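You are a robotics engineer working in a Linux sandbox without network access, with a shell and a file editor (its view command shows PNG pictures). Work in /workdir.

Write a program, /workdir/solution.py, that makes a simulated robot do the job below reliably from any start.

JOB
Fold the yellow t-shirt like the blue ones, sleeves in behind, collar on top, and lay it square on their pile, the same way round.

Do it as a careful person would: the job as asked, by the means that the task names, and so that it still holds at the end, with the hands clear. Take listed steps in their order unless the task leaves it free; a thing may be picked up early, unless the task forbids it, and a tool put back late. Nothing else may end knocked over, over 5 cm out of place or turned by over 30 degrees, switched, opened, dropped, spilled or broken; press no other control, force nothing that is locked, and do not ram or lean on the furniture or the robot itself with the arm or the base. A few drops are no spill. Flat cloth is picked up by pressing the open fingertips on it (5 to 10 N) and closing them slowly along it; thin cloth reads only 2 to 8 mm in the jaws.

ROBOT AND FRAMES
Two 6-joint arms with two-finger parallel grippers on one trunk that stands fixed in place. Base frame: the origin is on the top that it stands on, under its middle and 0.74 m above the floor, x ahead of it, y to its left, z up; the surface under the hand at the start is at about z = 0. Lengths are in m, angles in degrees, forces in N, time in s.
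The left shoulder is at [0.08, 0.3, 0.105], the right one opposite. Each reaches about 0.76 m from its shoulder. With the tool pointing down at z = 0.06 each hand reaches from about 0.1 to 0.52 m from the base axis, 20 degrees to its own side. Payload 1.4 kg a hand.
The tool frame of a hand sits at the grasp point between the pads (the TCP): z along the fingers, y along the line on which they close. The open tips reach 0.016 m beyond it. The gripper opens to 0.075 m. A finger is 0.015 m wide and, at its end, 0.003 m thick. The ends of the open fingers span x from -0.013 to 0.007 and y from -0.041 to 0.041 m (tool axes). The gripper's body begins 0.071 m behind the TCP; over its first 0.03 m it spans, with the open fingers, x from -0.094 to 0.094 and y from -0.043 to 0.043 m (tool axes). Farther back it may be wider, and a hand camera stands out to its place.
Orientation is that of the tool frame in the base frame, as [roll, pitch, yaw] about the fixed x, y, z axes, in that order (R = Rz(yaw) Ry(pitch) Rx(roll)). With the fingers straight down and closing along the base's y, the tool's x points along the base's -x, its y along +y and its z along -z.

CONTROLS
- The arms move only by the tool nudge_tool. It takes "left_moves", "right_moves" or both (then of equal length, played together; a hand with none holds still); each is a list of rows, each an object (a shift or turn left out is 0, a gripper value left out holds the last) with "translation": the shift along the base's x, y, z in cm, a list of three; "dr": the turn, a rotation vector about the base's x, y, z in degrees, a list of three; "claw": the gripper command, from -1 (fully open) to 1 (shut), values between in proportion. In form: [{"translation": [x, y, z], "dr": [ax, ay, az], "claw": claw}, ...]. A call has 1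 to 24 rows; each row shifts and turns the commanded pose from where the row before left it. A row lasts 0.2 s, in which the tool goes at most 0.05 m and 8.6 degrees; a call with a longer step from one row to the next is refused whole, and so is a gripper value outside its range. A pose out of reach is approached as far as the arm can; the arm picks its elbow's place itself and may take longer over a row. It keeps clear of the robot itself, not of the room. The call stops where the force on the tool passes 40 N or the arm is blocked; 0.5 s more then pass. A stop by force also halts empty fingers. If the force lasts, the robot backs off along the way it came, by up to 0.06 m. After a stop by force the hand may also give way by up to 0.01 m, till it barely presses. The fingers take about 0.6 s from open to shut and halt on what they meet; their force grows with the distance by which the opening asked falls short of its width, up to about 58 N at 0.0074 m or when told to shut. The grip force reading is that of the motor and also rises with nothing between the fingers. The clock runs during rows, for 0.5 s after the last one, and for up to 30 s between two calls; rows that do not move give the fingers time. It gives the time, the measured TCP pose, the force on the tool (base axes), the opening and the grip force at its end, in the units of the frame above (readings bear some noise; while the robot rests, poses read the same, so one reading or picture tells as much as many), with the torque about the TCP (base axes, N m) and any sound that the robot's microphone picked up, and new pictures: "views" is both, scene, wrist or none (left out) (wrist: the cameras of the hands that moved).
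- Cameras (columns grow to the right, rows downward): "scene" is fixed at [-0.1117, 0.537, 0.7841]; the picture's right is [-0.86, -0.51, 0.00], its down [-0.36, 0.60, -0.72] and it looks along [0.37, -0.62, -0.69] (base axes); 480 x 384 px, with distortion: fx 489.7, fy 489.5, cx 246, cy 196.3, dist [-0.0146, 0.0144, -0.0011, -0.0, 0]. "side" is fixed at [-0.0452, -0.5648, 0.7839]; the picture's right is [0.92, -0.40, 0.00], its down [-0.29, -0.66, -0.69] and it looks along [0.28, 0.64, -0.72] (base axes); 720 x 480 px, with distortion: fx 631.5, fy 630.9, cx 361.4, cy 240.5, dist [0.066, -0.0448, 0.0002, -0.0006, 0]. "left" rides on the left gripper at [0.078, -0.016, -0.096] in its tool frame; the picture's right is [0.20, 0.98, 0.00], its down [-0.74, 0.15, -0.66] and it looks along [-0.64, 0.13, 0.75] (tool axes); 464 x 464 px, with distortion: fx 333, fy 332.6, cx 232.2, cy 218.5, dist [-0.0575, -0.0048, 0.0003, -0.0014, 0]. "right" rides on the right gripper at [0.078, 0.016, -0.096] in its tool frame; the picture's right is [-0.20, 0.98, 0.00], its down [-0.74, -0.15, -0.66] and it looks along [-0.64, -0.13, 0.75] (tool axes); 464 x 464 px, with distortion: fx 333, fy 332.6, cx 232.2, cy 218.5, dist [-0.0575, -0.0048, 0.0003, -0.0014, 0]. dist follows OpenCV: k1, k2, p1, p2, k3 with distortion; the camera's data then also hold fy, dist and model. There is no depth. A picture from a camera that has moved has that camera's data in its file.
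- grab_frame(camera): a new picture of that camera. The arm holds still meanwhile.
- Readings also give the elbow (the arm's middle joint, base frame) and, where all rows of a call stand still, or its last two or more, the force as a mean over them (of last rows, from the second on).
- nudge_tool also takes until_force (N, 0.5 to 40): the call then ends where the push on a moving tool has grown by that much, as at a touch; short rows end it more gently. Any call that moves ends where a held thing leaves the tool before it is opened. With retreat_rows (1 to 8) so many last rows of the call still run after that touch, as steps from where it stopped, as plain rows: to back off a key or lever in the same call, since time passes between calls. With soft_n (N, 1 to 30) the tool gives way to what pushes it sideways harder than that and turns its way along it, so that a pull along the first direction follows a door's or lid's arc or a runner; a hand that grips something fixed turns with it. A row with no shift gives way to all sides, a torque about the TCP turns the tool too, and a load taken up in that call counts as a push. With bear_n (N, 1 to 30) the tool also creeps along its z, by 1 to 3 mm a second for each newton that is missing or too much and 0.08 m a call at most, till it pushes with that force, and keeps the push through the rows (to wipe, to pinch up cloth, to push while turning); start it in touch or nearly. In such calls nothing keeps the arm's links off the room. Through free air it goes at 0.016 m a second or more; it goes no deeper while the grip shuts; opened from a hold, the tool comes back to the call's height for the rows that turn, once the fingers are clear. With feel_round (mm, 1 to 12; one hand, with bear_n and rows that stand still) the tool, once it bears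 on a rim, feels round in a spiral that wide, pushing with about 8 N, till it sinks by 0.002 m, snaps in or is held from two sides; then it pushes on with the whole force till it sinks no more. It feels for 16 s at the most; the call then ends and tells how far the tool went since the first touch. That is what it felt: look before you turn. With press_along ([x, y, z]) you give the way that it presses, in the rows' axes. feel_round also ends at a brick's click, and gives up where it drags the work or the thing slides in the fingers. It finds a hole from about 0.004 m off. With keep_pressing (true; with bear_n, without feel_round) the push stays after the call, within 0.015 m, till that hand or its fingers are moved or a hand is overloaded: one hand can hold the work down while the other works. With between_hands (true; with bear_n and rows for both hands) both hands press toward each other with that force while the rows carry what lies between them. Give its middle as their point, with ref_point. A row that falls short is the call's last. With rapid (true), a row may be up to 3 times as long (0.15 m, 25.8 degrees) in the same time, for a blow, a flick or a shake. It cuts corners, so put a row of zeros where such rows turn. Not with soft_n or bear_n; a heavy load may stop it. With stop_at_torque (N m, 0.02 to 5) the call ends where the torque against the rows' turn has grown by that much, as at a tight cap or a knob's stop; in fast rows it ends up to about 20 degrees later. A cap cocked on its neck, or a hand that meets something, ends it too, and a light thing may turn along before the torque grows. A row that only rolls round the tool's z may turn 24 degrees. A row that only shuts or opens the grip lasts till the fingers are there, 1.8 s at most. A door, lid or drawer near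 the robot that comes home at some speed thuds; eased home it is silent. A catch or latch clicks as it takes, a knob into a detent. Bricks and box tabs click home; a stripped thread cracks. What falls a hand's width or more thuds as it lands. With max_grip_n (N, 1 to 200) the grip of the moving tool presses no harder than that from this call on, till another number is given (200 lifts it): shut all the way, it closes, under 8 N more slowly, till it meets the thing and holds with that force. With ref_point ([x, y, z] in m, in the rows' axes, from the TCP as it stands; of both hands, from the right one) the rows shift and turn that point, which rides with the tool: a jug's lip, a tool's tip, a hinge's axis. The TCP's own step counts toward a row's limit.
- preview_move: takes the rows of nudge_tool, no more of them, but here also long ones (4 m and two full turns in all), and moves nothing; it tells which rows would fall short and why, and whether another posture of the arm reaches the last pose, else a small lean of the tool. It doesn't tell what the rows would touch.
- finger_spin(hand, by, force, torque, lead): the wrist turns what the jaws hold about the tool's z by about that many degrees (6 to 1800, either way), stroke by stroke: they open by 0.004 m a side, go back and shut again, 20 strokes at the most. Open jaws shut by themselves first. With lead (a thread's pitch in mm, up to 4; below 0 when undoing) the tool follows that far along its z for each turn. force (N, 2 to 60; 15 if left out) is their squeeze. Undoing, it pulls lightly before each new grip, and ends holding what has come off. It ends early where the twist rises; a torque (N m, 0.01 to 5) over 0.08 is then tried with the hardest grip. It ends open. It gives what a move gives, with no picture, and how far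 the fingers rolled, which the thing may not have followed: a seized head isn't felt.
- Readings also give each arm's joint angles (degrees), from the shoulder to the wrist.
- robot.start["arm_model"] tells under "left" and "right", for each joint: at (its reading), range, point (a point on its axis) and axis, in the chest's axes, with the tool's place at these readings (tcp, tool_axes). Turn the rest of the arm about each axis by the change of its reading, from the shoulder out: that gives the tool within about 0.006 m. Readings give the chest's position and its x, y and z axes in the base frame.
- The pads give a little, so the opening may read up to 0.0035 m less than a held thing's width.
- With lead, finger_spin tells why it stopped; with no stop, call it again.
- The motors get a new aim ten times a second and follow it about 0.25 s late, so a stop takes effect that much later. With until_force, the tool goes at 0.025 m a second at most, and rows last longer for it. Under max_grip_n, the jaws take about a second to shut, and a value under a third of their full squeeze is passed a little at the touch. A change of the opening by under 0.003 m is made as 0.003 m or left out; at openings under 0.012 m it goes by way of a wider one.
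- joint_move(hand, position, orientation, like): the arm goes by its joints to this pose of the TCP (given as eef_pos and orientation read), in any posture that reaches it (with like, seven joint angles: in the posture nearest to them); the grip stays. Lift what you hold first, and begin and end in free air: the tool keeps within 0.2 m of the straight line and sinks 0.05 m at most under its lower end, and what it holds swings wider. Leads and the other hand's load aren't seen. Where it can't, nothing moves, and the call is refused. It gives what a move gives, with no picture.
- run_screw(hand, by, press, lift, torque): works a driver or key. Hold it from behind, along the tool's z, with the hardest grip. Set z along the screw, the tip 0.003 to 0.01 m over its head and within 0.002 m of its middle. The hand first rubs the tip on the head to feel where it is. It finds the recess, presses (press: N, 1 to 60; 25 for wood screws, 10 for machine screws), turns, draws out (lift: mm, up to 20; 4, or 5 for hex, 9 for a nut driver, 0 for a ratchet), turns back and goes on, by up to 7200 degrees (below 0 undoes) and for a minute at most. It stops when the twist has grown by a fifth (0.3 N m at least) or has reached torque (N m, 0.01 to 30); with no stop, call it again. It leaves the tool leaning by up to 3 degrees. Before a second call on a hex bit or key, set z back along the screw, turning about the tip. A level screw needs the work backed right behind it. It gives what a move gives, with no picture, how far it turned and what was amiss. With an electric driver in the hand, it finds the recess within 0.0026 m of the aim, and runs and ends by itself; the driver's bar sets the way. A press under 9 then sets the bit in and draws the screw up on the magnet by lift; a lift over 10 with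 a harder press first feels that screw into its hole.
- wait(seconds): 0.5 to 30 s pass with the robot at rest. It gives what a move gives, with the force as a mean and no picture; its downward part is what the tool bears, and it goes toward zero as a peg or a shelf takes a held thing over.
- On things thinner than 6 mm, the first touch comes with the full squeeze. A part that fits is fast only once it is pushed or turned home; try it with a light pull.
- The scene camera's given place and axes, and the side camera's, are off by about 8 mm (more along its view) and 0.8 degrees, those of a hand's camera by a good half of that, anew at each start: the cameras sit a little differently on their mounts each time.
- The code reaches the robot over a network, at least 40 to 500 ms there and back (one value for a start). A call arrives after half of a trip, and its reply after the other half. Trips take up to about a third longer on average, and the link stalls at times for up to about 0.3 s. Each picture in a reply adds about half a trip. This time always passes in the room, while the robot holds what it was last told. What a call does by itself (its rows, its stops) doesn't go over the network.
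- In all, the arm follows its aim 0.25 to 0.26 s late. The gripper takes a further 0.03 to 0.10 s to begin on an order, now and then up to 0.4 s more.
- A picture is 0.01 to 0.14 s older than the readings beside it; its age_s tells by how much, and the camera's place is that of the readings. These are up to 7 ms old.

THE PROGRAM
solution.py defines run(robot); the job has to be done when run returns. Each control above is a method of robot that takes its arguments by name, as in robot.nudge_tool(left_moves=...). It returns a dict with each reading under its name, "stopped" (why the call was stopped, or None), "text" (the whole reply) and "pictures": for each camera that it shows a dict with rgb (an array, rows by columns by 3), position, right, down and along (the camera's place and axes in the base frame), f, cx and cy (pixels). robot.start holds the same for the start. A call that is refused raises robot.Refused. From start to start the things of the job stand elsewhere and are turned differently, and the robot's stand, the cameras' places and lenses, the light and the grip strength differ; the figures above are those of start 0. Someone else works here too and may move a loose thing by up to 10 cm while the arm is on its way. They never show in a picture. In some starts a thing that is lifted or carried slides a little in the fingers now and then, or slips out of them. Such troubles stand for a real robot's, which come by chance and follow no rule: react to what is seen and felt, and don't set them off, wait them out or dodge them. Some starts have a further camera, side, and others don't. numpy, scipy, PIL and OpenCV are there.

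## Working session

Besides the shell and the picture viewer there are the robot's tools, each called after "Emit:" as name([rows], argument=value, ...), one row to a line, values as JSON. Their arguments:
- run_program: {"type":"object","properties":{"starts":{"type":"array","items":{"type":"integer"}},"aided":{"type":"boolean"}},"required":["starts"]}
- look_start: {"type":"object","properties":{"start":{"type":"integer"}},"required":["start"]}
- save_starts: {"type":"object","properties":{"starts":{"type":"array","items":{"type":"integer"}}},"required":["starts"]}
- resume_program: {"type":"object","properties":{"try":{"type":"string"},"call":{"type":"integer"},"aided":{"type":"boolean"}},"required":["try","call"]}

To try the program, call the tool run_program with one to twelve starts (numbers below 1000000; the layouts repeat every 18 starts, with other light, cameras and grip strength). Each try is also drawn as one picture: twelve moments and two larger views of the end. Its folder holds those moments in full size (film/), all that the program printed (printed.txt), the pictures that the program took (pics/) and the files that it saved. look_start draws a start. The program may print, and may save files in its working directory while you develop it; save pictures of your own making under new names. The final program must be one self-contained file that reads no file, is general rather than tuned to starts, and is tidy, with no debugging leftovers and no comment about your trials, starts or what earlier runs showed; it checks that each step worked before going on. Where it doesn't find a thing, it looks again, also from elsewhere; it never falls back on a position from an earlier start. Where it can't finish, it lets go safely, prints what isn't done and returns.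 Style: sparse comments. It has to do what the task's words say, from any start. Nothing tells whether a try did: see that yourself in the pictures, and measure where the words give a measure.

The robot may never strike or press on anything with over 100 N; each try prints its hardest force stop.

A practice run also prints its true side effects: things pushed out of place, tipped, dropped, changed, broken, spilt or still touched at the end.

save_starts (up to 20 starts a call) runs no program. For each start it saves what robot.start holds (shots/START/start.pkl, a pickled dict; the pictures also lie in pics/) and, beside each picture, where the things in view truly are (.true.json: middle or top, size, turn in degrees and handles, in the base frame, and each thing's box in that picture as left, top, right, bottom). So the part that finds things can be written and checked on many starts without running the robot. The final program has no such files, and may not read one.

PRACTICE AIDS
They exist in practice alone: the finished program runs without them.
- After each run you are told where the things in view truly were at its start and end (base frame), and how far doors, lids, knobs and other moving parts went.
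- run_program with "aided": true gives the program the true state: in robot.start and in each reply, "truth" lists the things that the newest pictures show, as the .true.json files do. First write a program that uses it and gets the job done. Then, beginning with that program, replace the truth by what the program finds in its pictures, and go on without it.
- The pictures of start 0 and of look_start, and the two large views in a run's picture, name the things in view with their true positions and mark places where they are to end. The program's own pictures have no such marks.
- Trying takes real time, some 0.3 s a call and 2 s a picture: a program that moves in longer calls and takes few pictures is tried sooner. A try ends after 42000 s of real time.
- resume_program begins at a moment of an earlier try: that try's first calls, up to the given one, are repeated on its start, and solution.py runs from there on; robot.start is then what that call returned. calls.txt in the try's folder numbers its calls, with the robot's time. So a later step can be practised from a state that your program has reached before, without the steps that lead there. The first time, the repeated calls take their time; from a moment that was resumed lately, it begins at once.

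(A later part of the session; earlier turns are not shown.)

```bash
cd /workdir; cat src/f_job.py
```

```text
# The job: spread the t-shirt face down, fold in both sides, fold the hem up, turn it over onto the pile.

FOLDS = .08, .089
PACKET = np.array([.178, .196])
PAIR = .132


class Untidy(Exception):
    """The cloth doesn't lie as the next step needs it, so it has to be spread anew."""


def lay_frames():
    """Every way to lay a held edge down: its middle, its direction from right to left, and the way the cloth trails."""
    x, y, a, s = (g.ravel() for g in np.meshgrid(np.arange(.06, .6, .02), np.arange(-.44, .45, .02),
                                                 np.radians(np.arange(-30, 211, 10)), (1, -1)))
    return Frame(np.c_[x, y], heading(a), s[:, None] * across(heading(a)))


def best_frames(frames, cost, within):
    """The cheapest frames, each clearly apart from those before it."""
    limit, cost = cost.min() + within, cost.copy()
    for _ in range(5):
        i = cost.argmin()
        if cost[i] < limit:
            yield i
        cost[dist(frames.origin, frames.origin[i]) + .25 * dist(frames.v, frames.v[i]) < .08] = np.inf


def nearby(origin, v, reach, turn):
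    """Frames shifted and turned a little from this one, and how far each has moved."""
    x, y, a = (g.ravel() for g in np.meshgrid(*(np.linspace(-d, d, n) for d, n in ((reach, 31), (reach, 31), (turn, 21)))))
    return upright(origin + np.c_[x, y], rotated(v, a)), dist(np.c_[x, y, .15 * a], 0)


def lattice(width, first, last):
    return list(product(np.linspace(-.5, .5, 5) * width, np.linspace(first, last, 7)))


def side_fold(s):
    """A point of the line on which one side is folded in, and that line's outward normal."""
    return np.array([s * FOLDS[0], 0]), unit((s * .365, FOLDS[0] - FOLDS[1]))


def swing(start, end):
    """How far the line from the right hand to the left one turns without the arms crossing."""
    return wrap(angle(end) - np.pi / 2) - wrap(angle(start) - np.pi / 2)


def assignments(grasps, *later):
    """The ways to share the grasps among the hands, the easiest first."""
    stations = [([g.held for g in grasps], [g.inward for g in grasps]), *later]
    costs = {hands: sum(holding_cost(hands, *s) for s in stations)
             + sum(dist(g.held, foot(h)[:2]) for h, g in zip(hands, grasps)) for hands in choices(len(grasps))}
    return [{h: grasps[hands.index(h)] for h in HANDS if h in hands}
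            for hands in sorted(costs, key=costs.get) if costs[hands] < min(costs.values()) + 20]


class Job:
    def __init__(self, robot):
        self.rig = Rig(robot)
        self.shape, self.kept, self.place = None, None, np.array([.3, 0])
        self.anchors, self.released, self.shunned = [], [], []
        self.moves = self.misses = self.drapes = 0

    def observe(self, radius=.28, height=None):
        rig = self.rig
        views = rig.look(dist(GRID, self.place) < radius)
        for _ in range(6):
            shape = Shape(rig, views, height)
            if shape.area < .01:
                region = rig.table
            elif len(views) == 2:
                region = shape.depth > -.04
            elif shape.hidden.sum() > 25 and len(views) < 8:
                region = morph(shape.hidden, cv2.MORPH_DILATE, .025)
            else:
                break
            views += rig.look(region, views)
        else:
            raise Unfinished('the yellow t-shirt was not found')
        self.shape, self.place = shape, shape.middle
        shape.deeper = .008 * min(self.misses, 2)
        shape.shun(self.shunned)
        self.follow_pile(views)
        note(self, views, shape)

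    def follow_pile(self, views):
        """Measures the pile anew; if it is partly hidden, only where it shows to have been moved."""
        pile, seen = self.rig.pile, Pile(views, self.rig.table, self.rig.pile.way)
        if seen.whole and abs(seen.size - pile.size).max() < .02 and seen.outside(self.shape.rim).min() > .004:
            pile.middle, pile.way = seen.middle, seen.way
            log('PILE', seen.middle, seen.way, seen.size)
        elif (seen.mask & (abs(pile.outside(GRID) - .07) < .05)).sum() * CELL ** 2 > .001:
            bare = (self.shape.seen > 0) & ~morph(seen.mask | self.shape.mask, cv2.MORPH_DILATE, .006)
            field, (frames, moved) = blur(1. * seen.mask - bare, 3), nearby(pile.middle, pile.way, .12, .5)
            points = pile.size * list(product(np.linspace(-.47, .47, 12), repeat=2))
            best = (np.mean([lookup(field, frames(p)) for p in points], 0) - .3 * moved).argmax()
            log('PILE MOVED', pile.middle, frames.origin[best], pile.way, frames.v[best])
            pile.middle, pile.way = frames.origin[best], frames.v[best]

    def act(self, options, sweep=True, **style):
        """Carries out the first option of (grasps, path) that the arms can reach, if there is one."""
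        for grasps, path in options:
            plan = self.rig.plan(grasps, path, sweep)
            if plan:
                break
        else:
            return False
        if self.moves >= MOST_MOVES:
            raise Unfinished('the t-shirt could not be folded neatly and stacked')
        self.moves += 1
        self.kept = self.rig.handle(tuple(grasps), *plan, **style)
        if self.kept is None:
            self.misses += 1
            self.shunned += [g.edge for g in grasps.values()] * (self.misses > 2)
        else:
            self.misses, self.shunned = 0, []
            self.released = [path[-1][h][0][:2] for h in self.kept]
        return True

    # Choosing the place on the table.

    def floor(self, frame, points):
        """How unfit the table is under these points."""
        rig = self.rig
        field = blur(600 * hinge(.01 - depth_in(rig.table)) + 25 * rig.ground(GRID, .015) / Pile.HEIGHT
                     + 40 * (TO_STAND < 0) + 150 * rig.clutter, 4)
        return np.mean([lookup(field, frame(p)) for p in points], 0)

    def folding_cost(self, shirt):
        """How hard it is to fold a t-shirt that lies in this frame and to bring it to the pile."""
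        cost = 3 * self.floor(shirt, lattice(.2, -.03, .4)) + self.floor(
            shirt, [p * (s, 1) for s in (1, -1) for p in (*HALF[:5], np.array([.143, .1]), np.array([.17, .28]))])
        for s in (1, -1):
            ends = [POINTS[name, s][0] - (s * BITE, 0) for name in ('hem', 'cuff')]
            cost = cost + easiest(([shirt(p) for p in ends], [shirt.u] * 2),
                                  ([shirt(mirrored(p, *side_fold(s))) for p in ends], [shirt.u] * 2))
            cost = cost + sum(np.clip((.08 - self.rig.pile.outside(shirt(p))) / .01, 0, 5) for p in ends)
        pairs = [[shirt((s * PAIR / 2, v)) for s in (1, -1)] for v in (.01, .34, .19)]
        cost = cost + easiest(*((pair, [shirt.v] * 2) for pair in pairs[:2]))
        return cost + np.min([self.carrying_cost(hands, pairs[2], shirt.v, True) for hands in choices(2)], 0).clip(0, 60)

    def carrying_cost(self, hands, places, way, flip):
        pile = self.rig.pile
        ends, above = ([upright(pile.middle, pile.way)((s * PAIR / 2 * (-1 if flip else 1), v)) for s in (1, -1)]
                       for v in (-.085, .14))
        landing = {c: sum(holding_cost(c, p, [pile.way] * 2) for p in (ends, above)) / 3 for c in choices(2)}
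        cost = holding_cost(hands, places, [way] * 2) + landing[hands] - min(landing.values())
        turn = swing(*((a - b) * SIDE[hands[0]] for a, b in (places, ends)))
        cost = cost + turn ** 2 + (hinge(abs(turn) - 2.4) / .13) ** 2
        return cost + sum(wrist_turn(h, a, way, b, turn) for h, a, b in zip(hands, places, ends))

    def laying_cost(self, frames, grasps, span, length):
        jaws = [frames.direction((-SIDE[h] * span, .4)) for h in grasps]
        ends = [frames((SIDE[h] * span / 2, 0)) for h in grasps]
        cost = sum(holding_cost(tuple(grasps), [p - t * unit(d) for p, d in zip(ends, jaws)], jaws) for t in (0, .04)) / 2
        starts = [p + (length + .05) * frames.v for p in ends]
        for h, p in zip(grasps, starts):
            r = dist(p, foot(h)[:2])
            cost += (hinge(r - .58) / .03) ** 2 + (hinge(.24 - r) / .03) ** 2 + (hinge(.07 - p[:, 0]) / .03) ** 2
        if len(grasps) == 2:
            cost += crossing_cost(*starts) + .3 * swing(grasps['left'].held - grasps['right'].held, frames.u) ** 2
        return cost

    # Spreading.

    def laying_path(self, grasps, span, length, frame):
        """Lifts the cloth till it hangs free, then draws it down onto the table."""
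        two = len(grasps) == 2
        middle = np.mean([g.held for g in grasps.values()], 0)
        half = (grasps['left'].held - grasps['right'].held) / 2 if two else 0 * frame.u
        turn = swing(half, frame.u) * two
        start, top, path = frame((0, length + .05)), length + .03, []

        def add(m, z, t):
            arm = heading(angle(half) + turn * t) * (dist(half, 0) * (1 - t) + span / 2 * t)
            path.append({})
            for h, g in grasps.items():
                goal = frame.direction((-.7 * SIDE[h] * two, 1))
                twist = turn + wrap(angle(goal) - angle(g.inward) - turn, np.pi)
                jaws, p = rotated(g.inward, twist * t), m + SIDE[h] * arm
                path[-1][h] = at(p, max(z, self.rig.ground(p, .03) + .01)), jaws * np.sign(jaws @ goal if z < .02 else 1)

        for t in np.linspace(0, 1, 6)[1:]:
            add(middle + (start - middle) * t ** 1.5, .05 + (top - .05) * min(1, 1.25 * t), t)
        for t in np.linspace(0, 1, 6)[1:]:
            add(start + (frame((0, .045)) - start) * t, top + (.035 - top) * t, 1)
        add(frame.origin, .01, 1)
        return path

    def lay(self, grasps, span, length, frame):
        """Lays the cloth down in this frame, if the arms can reach."""
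        if not self.act([(grasps, self.laying_path(grasps, span, length, frame))]):
            return False
        if self.kept:
            self.place = frame((0, length / 2))
        if self.kept is not None:
            self.drapes = self.drapes + 1 if len(grasps) == len(self.kept) == 1 else 0
        return True

    def lay_out(self, grasps, span, length):
        """Lays the cloth where both hands can get at its corners."""
        frames = lay_frames()
        cost = self.floor(frames, lattice(max(.17, .85 * span), .01, length))
        cost += 1.5 * dist(frames((0, length / 2)), (.27, 0))
        pairs = [[(s * (span / 2 + .02), 0), (s * .115, .275)] for s in (1, -1)] if span else [[(0, 0), (0, length)]]
        for pair in pairs:
            cost += easiest(([frames(p) for p in pair], [None] * 2))
            cost += sum(np.clip((.07 - self.rig.pile.outside(frames(p))) / .01, 0, 4) for p in pair) / len(pairs)
        log('LAY', 'span %.3f cost %.1f' % (span, cost.min()))
        return any(self.lay(hands, span, length, frames[i]) for hands in assignments(grasps)
                   for i in best_frames(frames, cost + self.laying_cost(frames, hands, span, length), 25))

    def pinching_cost(self, found):
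        grasps = [g for g, _, _ in found]
        return easiest(([g.held for g in grasps], [g.inward for g in grasps])) + sum(
            doubt + 15 * self.rig.hazard(g.edge, g.inward) + 3 * any(dist(g.edge, p) < .06 for p in self.released)
            + 10 * any(dist(g.edge, p) < .03 for p in self.shunned) for g, _, doubt in found)

    def hang_by_side(self, lie, insistence):
        """Hangs the t-shirt from one side's hem corner and cuff, and lays it down, face down if it can."""
        frames, plans = lay_frames(), []
        for s in (1, -1):
            found = [lie.grasp((name, s)) for name in ('hem', 'cuff')]
            if not all(found):
                continue
            (first, hem, _), (second, cuff, _) = found
            for awkward, grasps in zip((0, 12), assignments([first, second])):
                line = unit(cuff - hem) * (1 if grasps['left'] is second else -1)
                own = Frame((hem + cuff) / 2, line, across(line) * np.sign(across(line) @ (CENTRE - hem)))
                shirts = Frame(frames(own.own(np.zeros(2))), *(frames.direction(d) for d in np.c_[own.u, own.v]))
                cost = self.laying_cost(frames, grasps, dist(hem, cuff), .41) + self.folding_cost(shirts) + awkward
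                cost += self.pinching_cost(found) + insistence * (dot(across(shirts.u), shirts.v) * lie.face() > 0)
                plans += [(cost[i], grasps, hem, cuff, frames[i], shirts[i]) for i in best_frames(frames, cost, 60)]
        for cost, grasps, hem, cuff, frame, shirt in sorted(plans, key=lambda plan: plan[0])[:8]:
            log('SIDE LAY cost %.1f span %.3f face' % (cost, dist(hem, cuff)), lie.face(), hem, cuff, 'then', -np.sign(across(shirt.u) @ shirt.v) * lie.face() * -1)
            if cost < 160 and self.can_stack(shirt) and self.lay(grasps, dist(hem, cuff), .41, frame):
                if self.kept == HANDS:
                    self.anchors = [(p, shirt(p)) for p in (hem, cuff)]
                return True
        return False

    def hang_by_pair(self, lie):
        """Hangs the t-shirt from two known points, such that one side's hem corner and cuff come to lie free."""
        options = []
        for found in combinations([g for g in map(lie.grasp, POINTS) if g], 2):
            (first, a, _), (second, b, _) = found
            normal = across(unit(b - a))
            free = max(min(exposure(POINTS[name, s][0], normal, (a - CENTRE) @ normal) for name in ('hem', 'cuff'))
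                       for s in (1, -1))
            cost = self.pinching_cost(found) + 12 * all(
                any(dist(g.edge, p) < .05 for p in self.released) for g in (first, second))
            if dist(a, b) > .22 and free > .012 and cost < 25:
                length = abs((OUTLINE - a) @ normal).max()
                options.append((cost - 100 * min(free, .05), [first, second], min(dist(a, b), .425), length))
        log('PAIR', len(options))
        return any(self.lay_out(*option[1:]) for option in sorted(options, key=lambda o: o[0])[:2])

    def hang_by_tips(self):
        """The end that hangs lowest is a corner, and what hangs lowest from a corner is the one opposite."""
        shape, released = self.shape, self.released
        cost = .3 * shape.bluntness + .004 * np.minimum(*(reach_cost(h, shape.rim) for h in HANDS))
        if len(released) == 1:
            ends = [shape.grasp(cost + s * dist(shape.rim, released[0])) for s in (1, -1)]
            length = dist(ends[0].edge, ends[1].edge)
            log('TIPS', 'length %.3f' % length)
            if length > (.35 if self.drapes > 1 else .395) and self.pinching_cost([(g, 0, 0) for g in ends]) < 30:
                if self.lay_out(ends, min(length - .008, .425), .27):
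                    return
            if self.drapes < 3:
                cost = cost - dist(shape.rim, released[0])
            else:
                released, self.drapes = [g.edge for g in ends], 0
        if len(released) == 2:
            aside = abs((shape.rim - released[0]) @ across(unit(released[1] - released[0])))
            cost = cost - aside + sum(hinge(.12 - dist(shape.rim, p)) for p in released)
        for _ in range(6):
            grasp = shape.grasp(cost)
            if self.lay_out([grasp], 0, .44):
                return
            cost = cost + (dist(shape.rim, grasp.edge) < .05)
        raise Unfinished('the yellow t-shirt is out of reach')

    def spread(self):
        """Works on till the t-shirt lies flat and face down, and gives its frame."""
        lays, smooth = 0, False
        while True:
            lie, self.anchors = Lie(self.shape, self.anchors), []
            log('LIE area %.3f error %.1f flap %.2f wrinkles %.0f rough %.2f size' % (self.shape.area, 1000 * lie.error, lie.flap, 1000 * self.shape.wrinkles, lie.roughness()), lie.size, 'print', len(self.shape.print), 'face', lie.face())
            if lie.face() < 0 and lie.unfolded and lie.roughness() < 1 + .15 * hinge(lays - 1):
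                log('FOLDING COST', self.folding_cost(lie.frame))
                if self.folding_cost(lie.frame) < 110 + 20 * lays and self.can_stack(lie.frame):
                    return lie
            if lie.known and lays < 5 and self.hang_by_side(lie, 80 if lie.roughness() < 1.3 else 20 + 15 * lays):
                lays += self.kept is not None
            elif not (lie.known and lays < 5 and self.hang_by_pair(lie)):
                self.hang_by_tips()
                lays = min(lays, 2)
            self.observe()

    # Folding.

    def folding_path(self, grasps, on, normal, height):
        """Takes the grasped points over a line, to their mirror images."""
        path = []
        for t in np.linspace(0, 1, 7)[1:]:
            path.append({})
            for h, g in grasps.items():
                d, goal = (g.held - on) @ normal, mirrored(g.inward, 0, normal)
                p, jaws = g.held - 2 * t * d * normal, rotated(g.inward, t * wrap(angle(goal) - angle(g.inward), np.pi))
                z = max(self.rig.ground(g.held) * (1 - t), self.rig.ground(p, .02)) + height + .9 * d * np.sin(np.pi * t)
                path[-1][h] = at(p, z), jaws * np.sign(jaws @ goal if t == 1 else 1)
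        return path

    def fold_over(self, grasps, on, normal, height):
        ends = [mirrored(g.held, on, normal) for g in grasps], [mirrored(g.inward, 0, normal) for g in grasps]
        options = ((hands, self.folding_path(hands, on, normal, height)) for hands in assignments(grasps, ends))
        if not self.act(options, pace=.025):
            raise Untidy('a fold is out of reach')

    def follow(self, shirt, kept):
        """The t-shirt's frame, shifted so that a part of its rim that wasn't handled lies on the rim again."""
        frames, moved = nearby(shirt(CENTRE), shirt.v, .04, .15)
        misfit = np.mean([np.log1p((lookup(self.shape.depth, frames(p - CENTRE)) / .006) ** 2) for p in kept], 0)
        best = (misfit + 4 * moved).argmin()
        log('FOLLOW', shirt.own(frames.origin[best]) - CENTRE, 'turn %.2f misfit %.2f' % (frames.v[best] @ shirt.u, misfit[best]))
        if misfit[best] > 1.2:
            raise Untidy('the t-shirt has shifted')
        return upright(frames[best](-CENTRE), frames.v[best])

    def fold_side(self, shirt, size, s, height):
        for tries in range(4):
            on, normal = side_fold(s)
            on, normal = shirt(on), shirt.direction(normal)
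            tips = [self.shape.grasp_tip(shirt(POINTS[name, s][0] * size), shirt.direction(out), .055, -.6 * normal)
                    for name, out in (('hem', (s * .75, -.66)), ('cuff', (s * .96, .27)))]
            tips = [g for g in tips if (g.edge - on) @ normal > (.035 if tries else .02)]
            if not tips:
                return shirt
            if tries == 3:
                raise Untidy('a side does not stay folded')
            rim = shirt.own(self.shape.rim[::5])
            log('FOLD SIDE', s, [shirt.own(g.edge) for g in tips])
            self.fold_over(tips, on, normal, height)
            self.observe(.26, .008)
            shirt = self.follow(shirt, rim[s * rim[:, 0] < .05])

    def fold_in_half(self, way):
        for _ in range(4):
            box = Box(self.shape, way)
            log('BOX', box.size, 'filled %.2f jut %.3f wrinkles %.0f' % (box.filled, box.jut, 1000 * self.shape.wrinkles))
            if box.size[1] < .3:
                return box
            if box.roughness((.17, box.size[1].clip(.36, .38))) > 1.6:
                break
            log('HALF')
            self.fold_over(box.grasps(PAIR - .004), box.frame((0, box.size[1] - .21)), -box.way, .02)
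            self.place = box.frame((0, .26))
            self.observe(.22, .014)
        raise Untidy('the sides are not folded straight')

    def fold(self, lie):
        shirt = lie.frame
        first = min((1, -1), key=lambda s: min((dist(shirt((s * .15, .15)), p) for p in self.released), default=0))
        shirt = self.fold_side(shirt, lie.size, first, .011)
        shirt = self.fold_side(shirt, lie.size, -first, .018)
        return self.fold_in_half(shirt.v)

    # Stacking.

    def carrying_path(self, grasps, packet, length, flip):
        """Peels the folded edge up till the cloth hangs free, then draws it down onto the pile, collar last to land."""
        way, top, hang = self.rig.pile.way, Pile.HEIGHT, length - BITE
        target = upright(self.rig.pile.middle - way * (length / 2 + BITE - .014), way)
        held = np.array([g.held for g in grasps.values()])
        ends = np.array([target(packet.own(p) * (-1 if flip else 1, 1)) for p in held])
        turn, middle, end = swing(held[0] - held[1], ends[0] - ends[1]), held.mean(0), ends.mean(0)
        lifted, start, z = middle + .8 * hang * packet.v, end + (hang + .06) * way, self.rig.ground(middle) + .02
        high = top + hang + .035
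        stops = [(middle + (lifted - middle) * t ** 1.3, z + (high - z) * t, 0) for t in (.25, .5, .75, 1)]
        stops += [(lifted + (start - lifted) * t, high, t) for t in np.linspace(0, 1, 6)[1:]]
        stops += [(start + (end + .05 * way - start) * t, high + (top + .045 - high) * t, 1) for t in (.33, .67, 1)]
        path = [{h: (at(m + rotated(p - middle, turn * t), z), rotated(packet.v, turn * t)) for h, p in zip(grasps, held)}
                for m, z, t in stops]
        return path + [{h: (at(p, top + .016), way) for h, p in zip(grasps, ends)}]

    def carrying_options(self, grasps, packet, length, flip):
        for hands in sorted(choices(2), key=lambda c: self.carrying_cost(c, [g.held for g in grasps], packet.v, flip)):
            shared = {h: grasps[hands.index(h)] for h in HANDS}
            yield shared, self.carrying_path(shared, packet, length, flip)

    def can_stack(self, shirt):
        """Whether the t-shirt could be brought to the pile after being folded where it lies in this frame."""
        packet = upright(shirt((0, .175)), shirt.v)
        grasps = [Grasp(packet((s * .07, 0)), shirt.v) for s in (1, -1)]
        return any(self.rig.postures(*option) is not None
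                   for option in self.carrying_options(grasps, packet, PACKET[1], True))

    def carry(self, box):
        grasps = box.grasps(np.clip(box.size[0] - .036, PAIR, .15))
        log('CARRY', not self.shape.printed)
        if not self.act(self.carrying_options(grasps, box.frame, box.size[1], not self.shape.printed), VARIANT['sweep'],
                        pace=.025, turn_back=True):
            raise Untidy('the pile is out of reach from here')
        return self.kept == HANDS

    def misplacement(self, box):
        """Under 1 if the folded cloth lies square on the pile."""
        pile = self.rig.pile
        offset = abs(upright(pile.middle, pile.way).own(box.middle)) + abs(box.size - PACKET) / 2
        return max(offset.max() / .021, abs(wrap(angle(box.way) - angle(pile.way))) / .15)

    def stack(self, box):
        rig = self.rig
        for _ in range(4):
            if box.roughness(PACKET) > 1.5:
                break
            on_pile = rig.pile.outside(box.middle) < 0
            if not on_pile:
                region = rig.pile.outside(GRID) < .05
                views = rig.look(region)
                self.follow_pile(views + rig.look(region, views))
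            carried = self.carry(box)
            self.place = rig.pile.middle if carried else box.middle
            self.observe(.2, .014 + Pile.HEIGHT * (carried or on_pile))
            box = Box(self.shape, rig.pile.way if carried else box.way)
            log('ON PILE', upright(rig.pile.middle, rig.pile.way).own(box.middle), box.size, 'turn %.0f filled %.2f jut %.3f wrinkles %.0f' % (np.degrees(wrap(angle(box.way) - angle(rig.pile.way))), box.filled, box.jut, 1000 * self.shape.wrinkles), 'rough %.2f mis %.2f' % (box.roughness(PACKET), self.misplacement(box)), 'print', len(self.shape.print) and box.frame.own(self.shape.print.mean(0)))
            if self.shape.printed and max(box.roughness(PACKET), self.misplacement(box)) < 1 and good_enough(self):
                return
        raise Untidy('the folded t-shirt is not neat')

    def work(self):
        shape = Shape(self.rig, self.rig.survey())
        self.place = shape.middle if shape.area else self.place
        self.observe(.2)
        while True:
            try:
                return self.stack(self.fold(self.spread()))
            except Untidy as why:
                log('UNTIDY', why)
                if self.moves > MOST_MOVES - 8:
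                    raise Unfinished(why)
                self.released, self.drapes = [], 0
                self.observe(.22)
```

```bash
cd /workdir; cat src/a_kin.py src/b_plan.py
```

```text
"""Spreads the yellow t-shirt, folds it and lays it on the pile of blue ones."""
from itertools import combinations, product

import cv2
import numpy as np
from scipy import ndimage
from scipy.optimize import least_squares, minimize
from scipy.spatial.transform import Rotation as Rot

HANDS = ('left', 'right')
SIDE = {'left': 1, 'right': -1}
UP = np.array([0, 0, 1.])


class Unfinished(Exception):
    pass


def unit(v):
    v = np.asarray(v, float)
    return v / (np.linalg.norm(v, axis=-1, keepdims=True) + 1e-12)


def dist(a, b):
    return np.linalg.norm(np.asarray(a) - b, axis=-1)


def dot(a, b):
    return (a * b).sum(-1)


def heading(a):
    return np.stack([np.cos(a), np.sin(a)], -1)


def angle(v):
    return np.arctan2(v[..., 1], v[..., 0])


def across(v):
    return np.stack([-v[..., 1], v[..., 0]], -1)


def wrap(a, period=2 * np.pi):
    return (a + period / 2) % period - period / 2


def at(p, z=0.):
    p = np.asarray(p, float)
    return np.stack(np.broadcast_arrays(p[..., 0], p[..., 1], z), -1)


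# Arm geometry. Joint angles are in degrees, without the fixed third reading.

LOW = np.array([-148, -88, 24, -88, 2, -118.])
HIGH = np.array([173, 118, 175, 88, 178, 118.])
UPPER_ARM, FOREARM, CRANK, WRIST = .264, .245, .06, .074
HAND = np.array([.044, 0, .1663])
TIP = np.array([-.003, 0, .016])
HAND_BALLS = np.array([[-.005, 0, -.002], [-.012, 0, -.045], [-.074, .026, -.076], [-.074, -.026, -.076],
                       [-.015, 0, -.088], [-.045, 0, -.13], [.04, 0, -.105], [.08, 0, -.11]])
RADII = np.array([.02, .03, .021, .021, .04, .033, .018, .023, .028, .05, .06, .05, .05, .06] + [.046] * 3 + [.06] * 3)
BULK = np.array([.021, .021, .04, .03, .018, .025, .025, .04, .04])
BASE = np.array([.05, .122, .062])
POLE = np.array([[-.01, 0, .03, .068], [-.012, 0, .086, .048]] + [[-.022 * i, 0, .1 + .05 * i, .034] for i in range(1, 10)])


def foot(h):
    return np.array([.06, .3 * SIDE[h], .105])


def forward(h, q):
    """TCP position, tool axes, and the shoulder, elbow, two wrist centres and wrist bracket."""
    s = SIDE[h]
    q = np.radians(q)[..., None]
    out = at(heading(-s * q[..., 0, 0]))
    left = np.cross(UP, out)

    def link(a):
        return np.sin(a) * out + np.cos(a) * UP

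    shoulder = foot(h) + .02 * out
    elbow = shoulder + UPPER_ARM * link(q[..., 1, :])
    a = q[..., 1, :] + q[..., 2, :]
    wrist = elbow + FOREARM * link(a) + CRANK * link(a - np.pi / 2)
    a = a + q[..., 3, :]
    palm = wrist + WRIST * link(a)
    b, c = s * (q[..., 4, :] - np.pi / 2), -s * q[..., 5, :]
    z, x = np.cos(b) * link(a) + np.sin(b) * left, link(a + np.pi / 2)
    x = np.cos(c) * x + np.sin(c) * np.cross(z, x)
    R = np.stack([x, np.cross(z, x), z], -1)
    bracket = palm + .02 * link(a) + .078 * link(a - np.pi / 2)
    return palm + R @ HAND, R, np.stack([shoulder, elbow, wrist, palm, bracket], -2)


def inverse(h, p, R):
    """Joint angles for a TCP pose; out of reach, the elbow comes out straight."""
    s, z = SIDE[h], R[..., 2]
    w = p - R @ HAND - foot(h)
    out = at(heading(angle(w)))
    b = np.arcsin(np.clip(dot(z, np.cross(UP, out)), -1, 1))
    a = (np.arctan2(dot(z, out), z[..., 2]) + 1.2) % (2 * np.pi) - 1.2
    r, t = dot(w, out) - .02 - WRIST * np.sin(a), w[..., 2] - WRIST * np.cos(a)
    fore = np.hypot(FOREARM, CRANK)
    k = np.arccos(np.clip((r * r + t * t - UPPER_ARM ** 2 - fore ** 2) / (2 * UPPER_ARM * fore), -1, 1))
    q1 = np.arctan2(r, t) - np.arctan2(fore * np.sin(k), UPPER_ARM + fore * np.cos(k))
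    q2 = k + np.arctan2(CRANK, FOREARM)
    x = np.cos(a)[..., None] * out - np.sin(a)[..., None] * UP
    c = np.arctan2(dot(R[..., 0], np.cross(z, x)), dot(R[..., 0], x))
    return np.degrees(np.stack([-s * angle(w), q1, q2, a - q1 - q2, s * b + np.pi / 2, -s * c], -1))


def slack(q):
    return np.minimum(q - LOW, HIGH - q)


def balls(p, R, joints):
    shoulder, elbow, wrist, palm, bracket = np.moveaxis(joints, -2, 0)
    arm = [bracket, palm, wrist] + [wrist + (elbow - wrist) * t for t in (.25, .5, .75)]
    arm += [elbow + (shoulder - elbow) * t for t in (0, .28, .56, .82, 1)] + [shoulder - .06 * UP]
    return np.concatenate([p[..., None, :] + HAND_BALLS @ np.swapaxes(R, -1, -2), np.stack(arm, -2)], -2)


def gaps_between(a, b):
    return (dist(a[..., :, None, :], b[..., None, :, :]) - RADII[:, None] - RADII).min(-1)


def gap_to_bases(p):
    d = np.stack([abs(p[..., 0] - .06), abs(abs(p[..., 1]) - .3), p[..., 2]], -1) - BASE
    return dist(np.maximum(d, 0), 0) + np.minimum(d.max(-1), 0)


def gaps_to_body(a):
    pole = (dist(a[..., :14, None, :], POLE[:, :3]) - RADII[:14, None] - POLE[:, 3]).min(-1)
    own = (dist(a[..., :9, None, :], a[..., None, 15:, :]) - RADII[:9, None] - RADII[15:]).min(-1)
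    return np.concatenate([pole, own, gap_to_bases(a[..., :9, :]) - RADII[:9]], -1)


# Motion planning. A move is a list of key poses for both hands, solved together in joint space.

PARKED = np.array([-25, -35, 100, 60, 90, 0.])
MARGIN = .012


def key(tip=None, jaws=None, firm=0, floor=-1., give=1e3, lean=None):
    """Fingertip place, closing direction and finger direction wanted of a hand, with their weights."""
    placed = tip is not None
    weights = np.array([(200, 2, 2, 1.), (1e3, 15, 4, 2), (1e3, 50, 4, 2)][firm] if lean is None else
                       [(200, 3, 5, 2.), (1e3, 6, 7, 2), (1e3, 50, 7, 2)][firm]) * placed
    weights[2] *= jaws is not None
    return np.r_[tip if placed else UP, (1, 0) if jaws is None else unit(jaws), -UP if lean is None else unit(lean),
                 weights, floor, PARKED, 1 / give]


def idle():
    return key(floor=.14, give=25)


def hinge(x):
    return np.maximum(x, 0)


def aim_errors(q, R, k):
    y = R[..., 1]
    return np.concatenate([k[..., 9:10] * y[..., 2:], k[..., 10:11] * dot(y[..., :2], across(k[..., 3:5]))[..., None],
                           k[..., 11:12] * (R[..., 2] - k[..., 5:8]), hinge(8 - slack(q)),
                           hinge(50 - q[..., 2:3]) / 10], -1)


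def arm_errors(h, q, k, ground, margin):
    p, R, joints = forward(h, q)
    tip, b = p + R @ TIP, balls(p, R, joints)
    low = ground(b[..., 2:11, :2], BULK) + BULK + .012 - b[..., 2:11, 2]
    errors = [k[..., 8:9] * (tip - k[..., :3]), aim_errors(q, R, k), 200 * hinge(k[..., 12:13] - tip[..., 2:]),
              (q - k[..., 13:19]) * k[..., 19:], 300 * hinge(margin - gaps_to_body(b)), 300 * hinge(low),
              300 * hinge(.04 - dot(joints[..., 3, :] - foot(h), unit(joints[..., 0, :] - foot(h))))[..., None]]
    return np.concatenate(errors, -1), b


def refine(Q, keys, ground, margin, ends=(None, None), stride=35):
    """Levenberg-Marquardt on all key poses at once. Q is keys by 12 joint angles."""
    n = len(Q)
    steps = np.diff(np.eye(n + 2), axis=0)[(ends[0] is None):n + 1 - (ends[1] is None)] / stride
    pads = [np.zeros(12) if e is None else e for e in ends]

    def errors(Q):
        (e1, b1), (e2, b2) = (arm_errors(h, Q[..., 6 * i:6 * i + 6], keys[h], ground, margin)
                              for i, h in enumerate(HANDS))
        return np.concatenate([e1, e2, 300 * hinge(margin - gaps_between(b1, b2))], -1)

    def jerks(Q):
        return steps @ np.vstack([pads[0], Q, pads[1]])

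    def total(Q):
        return (errors(Q) ** 2).sum() + (jerks(Q) ** 2).sum()

    smooth = np.kron(steps[:, 1:-1].T @ steps[:, 1:-1], np.eye(12))
    cost, damping = total(Q), .01
    for _ in range(25):
        e = errors(Q + np.vstack([np.zeros(12), .02 * np.eye(12)])[:, None])
        J = (e[1:] - e[0]).transpose(1, 0, 2) / .02
        H = smooth.copy()
        for i in range(n):
            H[12 * i:12 * i + 12, 12 * i:12 * i + 12] += J[i] @ J[i].T
        slope = (np.einsum('nij,nj->ni', J, e[0]) + steps[:, 1:-1].T @ jerks(Q)).ravel()
        for _ in range(7):
            trial = Q - np.linalg.solve(H + damping * np.eye(12 * n), slope).reshape(n, 12)
            gain = cost - total(trial)
            if gain > 0:
                Q, cost, damping = trial, cost - gain, damping / 4
                break
            damping *= 5
        if gain < .002 * cost and damping < .01 or gain <= 0:
            break
    return Q, cost


def tool_axes(jaws, tilt, lean=0., towards=None):
    """Fingers down and closing along the azimuth `jaws`, tilted about that line, then leant towards a heading."""
    y = at(heading(jaws))
    z = np.sin(tilt)[..., None] * np.cross(y, UP) - np.cos(tilt)[..., None] * UP
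    R = np.stack([np.cross(y, z), np.broadcast_to(y, z.shape), z], -1)
    return R if towards is None else Rot.from_rotvec(lean[:, None] * np.cross(towards, UP)).as_matrix() @ R


def guesses(h, keys, twist):
    """Rough joint paths for one hand, one for each way round of the jaws, the better first."""
    keys = [np.r_[k[:3], heading(angle(k[3:5]) + twist), k[5:]] for k in keys]
    turn, tilt, lean = np.radians(list(product(range(-90, 91, 30), range(-50, 81, 10), range(0, 81, 16)))).T
    found = []
    for flip in (0, np.pi):
        path, total = [], 0
        for k in keys:
            if not k[8]:
                path.append(k[13:19])
                continue
            out = unit(at(k[:2] - foot(h)[:2]))
            R = tool_axes((angle(k[3:5]) if k[10] else angle(out) + np.pi / 2) + flip + turn, tilt, lean, out)
            q = inverse(h, k[:3] - R @ TIP, R)
            cost = (aim_errors(q, R, k) ** 2).sum(-1) + (((q - path[-1]) / 35) ** 2).sum(-1) if path else \
                (aim_errors(q, R, k) ** 2).sum(-1) + turn ** 2
            path.append(q[cost.argmin()])
            total += cost.min()
        found.append((total, np.clip(path, LOW, HIGH)))
    found.sort(key=lambda f: f[0])
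    return [path for total, path in found if total < found[0][0] + 25]


def solve(keys, ground, margin, fine=(), close=False):
    """Postures for the keys of one hand or both, with one more halfway to each key listed in `fine`."""
    n = len(next(iter(keys.values())))
    for ks in keys.values():
        for a, b in zip(ks, ks[1:]):
            b[3:5] *= 1 if a[3:5] @ b[3:5] >= 0 else -1
    twists, stride = ((0, .5, -.5), 15) if close else ((0,), 35)
    starts = [np.hstack(pair) for twist in twists for pair in product(
        *(guesses(h, keys[h], twist) if h in keys else [np.tile(PARKED, (n, 1))] for h in HANDS))]
    keys = {h: np.array(keys.get(h, [idle()] * n)) for h in HANDS}
    found = sorted((refine(Q, keys, ground, margin, stride=stride) for Q in starts), key=lambda f: f[1])[:3]
    if len(fine):
        keys = {h: halved(k, fine) for h, k in keys.items()}
        found = [refine(halved(Q, fine), keys, ground, margin, stride=.7 * stride) for Q, _ in found]
    return min(found, key=lambda f: f[1] + 4e4 * hinge(.005 - clearance(between(f[0]))))


def halved(rows, fine):
    return np.insert(rows, fine, (rows[fine - 1] + rows[fine]) / 2, 0)


def between(Q):
    return np.linspace(Q, Q[np.r_[1:len(Q), -1]], 4, endpoint=False)


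def tips(Q):
    poses = [forward(h, Q[..., 6 * i:6 * i + 6]) for i, h in enumerate(HANDS)]
    return np.stack([p + R @ TIP for p, R, _ in poses], -2)


def clearance(Q):
    a, b = (balls(*forward(h, Q[..., 6 * i:6 * i + 6])) for i, h in enumerate(HANDS))
    limits = slack(Q.reshape(-1, 6)).min()
    return min(gaps_between(a, b).min(), gaps_to_body(a).min(), gaps_to_body(b).min(), limits / 200)


def transit(start, end, ground, margin):
    """A clear joint path between two postures in free air."""
    n = int(abs(end - start).max() / 14) + 3
    t = np.linspace(0, 1, n + 2)[1:-1, None]
    heights = np.minimum(tips(start)[:, 2], tips(end)[:, 2])
    keys = {h: np.array([key(floor=min(z, .14))] * n) for h, z in zip(HANDS, heights)}
    found = []
    for detours in ((0, 0), (.5, .5), (.8, 0), (0, .8)):
        bulge = np.repeat(detours, 6) * np.sin(np.pi * t)
        Q = (start + (end - start) * t) * (1 - bulge) + np.tile(PARKED, 2) * bulge
        Q, cost = refine(Q, keys, ground, margin + .004, (start, end), 20)
        lack = hinge(min(.007, clearance(np.array([start, end]))) - clearance(between(np.vstack([start, Q, end]))))
        found.append((cost + 4e4 * lack, Q))
        if lack < .001:
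            break
    return np.vstack([min(found, key=lambda f: f[0])[1], end])


def reach_table():
    """How awkward a level pinch is, by distance from the arm's foot and by the jaws' angle to that line."""
    r, jaws, tilt = np.meshgrid(np.arange(0, 1, .01), np.radians(np.arange(0, 181, 10)),
                                np.radians(np.arange(-28, 37, 4)), indexing='ij')
    cost = 99.
    for turn, flip in product((0, -.3, .3, -.6, .6), (0, np.pi)):
        R = tool_axes(jaws + turn + flip, tilt)
        q = inverse('left', at(foot('left')[:2] + r[..., None] * (1, 0)) - R @ TIP, R)
        awkward = (tilt / .65) ** 2 + 4 * turn ** 2 + hinge(8 - slack(q).min(-1)) / 2
        awkward[:26] += (hinge(MARGIN - gaps_to_body(balls(*forward('left', q[:26]))).min(-1)) / .006) ** 2
        cost = np.minimum(cost, awkward.min(-1))
    r = r[..., 0]
    return cost + (hinge(.2 - r) / .06) ** 2 + (hinge(r - .57) / .025) ** 2


REACH = reach_table()


def reach_cost(h, p, jaws=None):
    out = p - foot(h)[:2]
    turn = 90 + 0 * p[..., 0] if jaws is None else np.degrees(angle(jaws) - angle(out)) % 180
    cost = REACH[np.round(dist(out, 0) * 100).astype(int).clip(0, 99), np.round(turn / 10).astype(int)]
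    cramped = hinge(.15 - dist(p, 0)) / .018, hinge(.08 - p[..., 0]) / .025, hinge(.065 - gap_to_bases(at(p))) / .01
    return cost + sum(c ** 2 for c in cramped)


def crossing_cost(left, right):
    """Grows as the arms, reaching for these two places, come in each other's way."""
    def gap(p, a, b):
        return dist(p, a + (b - a) * np.clip(dot(p - a, b - a) / (dot(b - a, b - a) + 1e-9), 0, 1)[..., None])

    a, b = foot('left')[:2], foot('right')[:2]
    cost = 50 * ((angle(left - a) < angle(right - a)) & (angle(right - b) > angle(left - b)))
    for p, arm in ((left, (b, right)), (right, (a, left))):
        apart = gap(p, *arm)
        cost = cost + np.maximum(hinge(np.clip(.75 * dist(left, right), .08, .16) - apart) / .015,
                                 hinge(.126 + .44 * hinge(dist(*arm) - .43) - apart) / .036) ** 2
    return cost


def holding_cost(hands, places, jaws):
    """Cost of holding one or two places with these hands."""
    cost = sum(reach_cost(*part) for part in zip(hands, places, jaws))
    return cost + (crossing_cost(*(places[hands.index(h)] for h in HANDS)) if len(hands) == 2 else 0)


def choices(count):
    return [HANDS, HANDS[::-1]] if count == 2 else [(h,) for h in HANDS]


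def easiest(*stations):
    """Least cost of taking the same hands through stations of (places, jaws)."""
    return np.minimum(*(sum(holding_cost(hands, *s) for s in stations) for hands in choices(len(stations[0][0]))))


def wrist_turn(h, start, jaws, end, turn):
    """Cost of the wrist's roll for turning the jaws by an angle on the way between two places."""
    bearings = [angle(p - foot(h)[:2]) for p in (start, end)]
    first, roll = wrap(angle(jaws) - bearings[0] + np.pi / 2, np.pi), turn - wrap(bearings[1] - bearings[0])
    most = np.min([np.maximum(abs(first + a), abs(first + a + roll)) for a in (-np.pi, 0, np.pi)], 0)
    return (hinge(most - 1.8) / .1) ** 2
```

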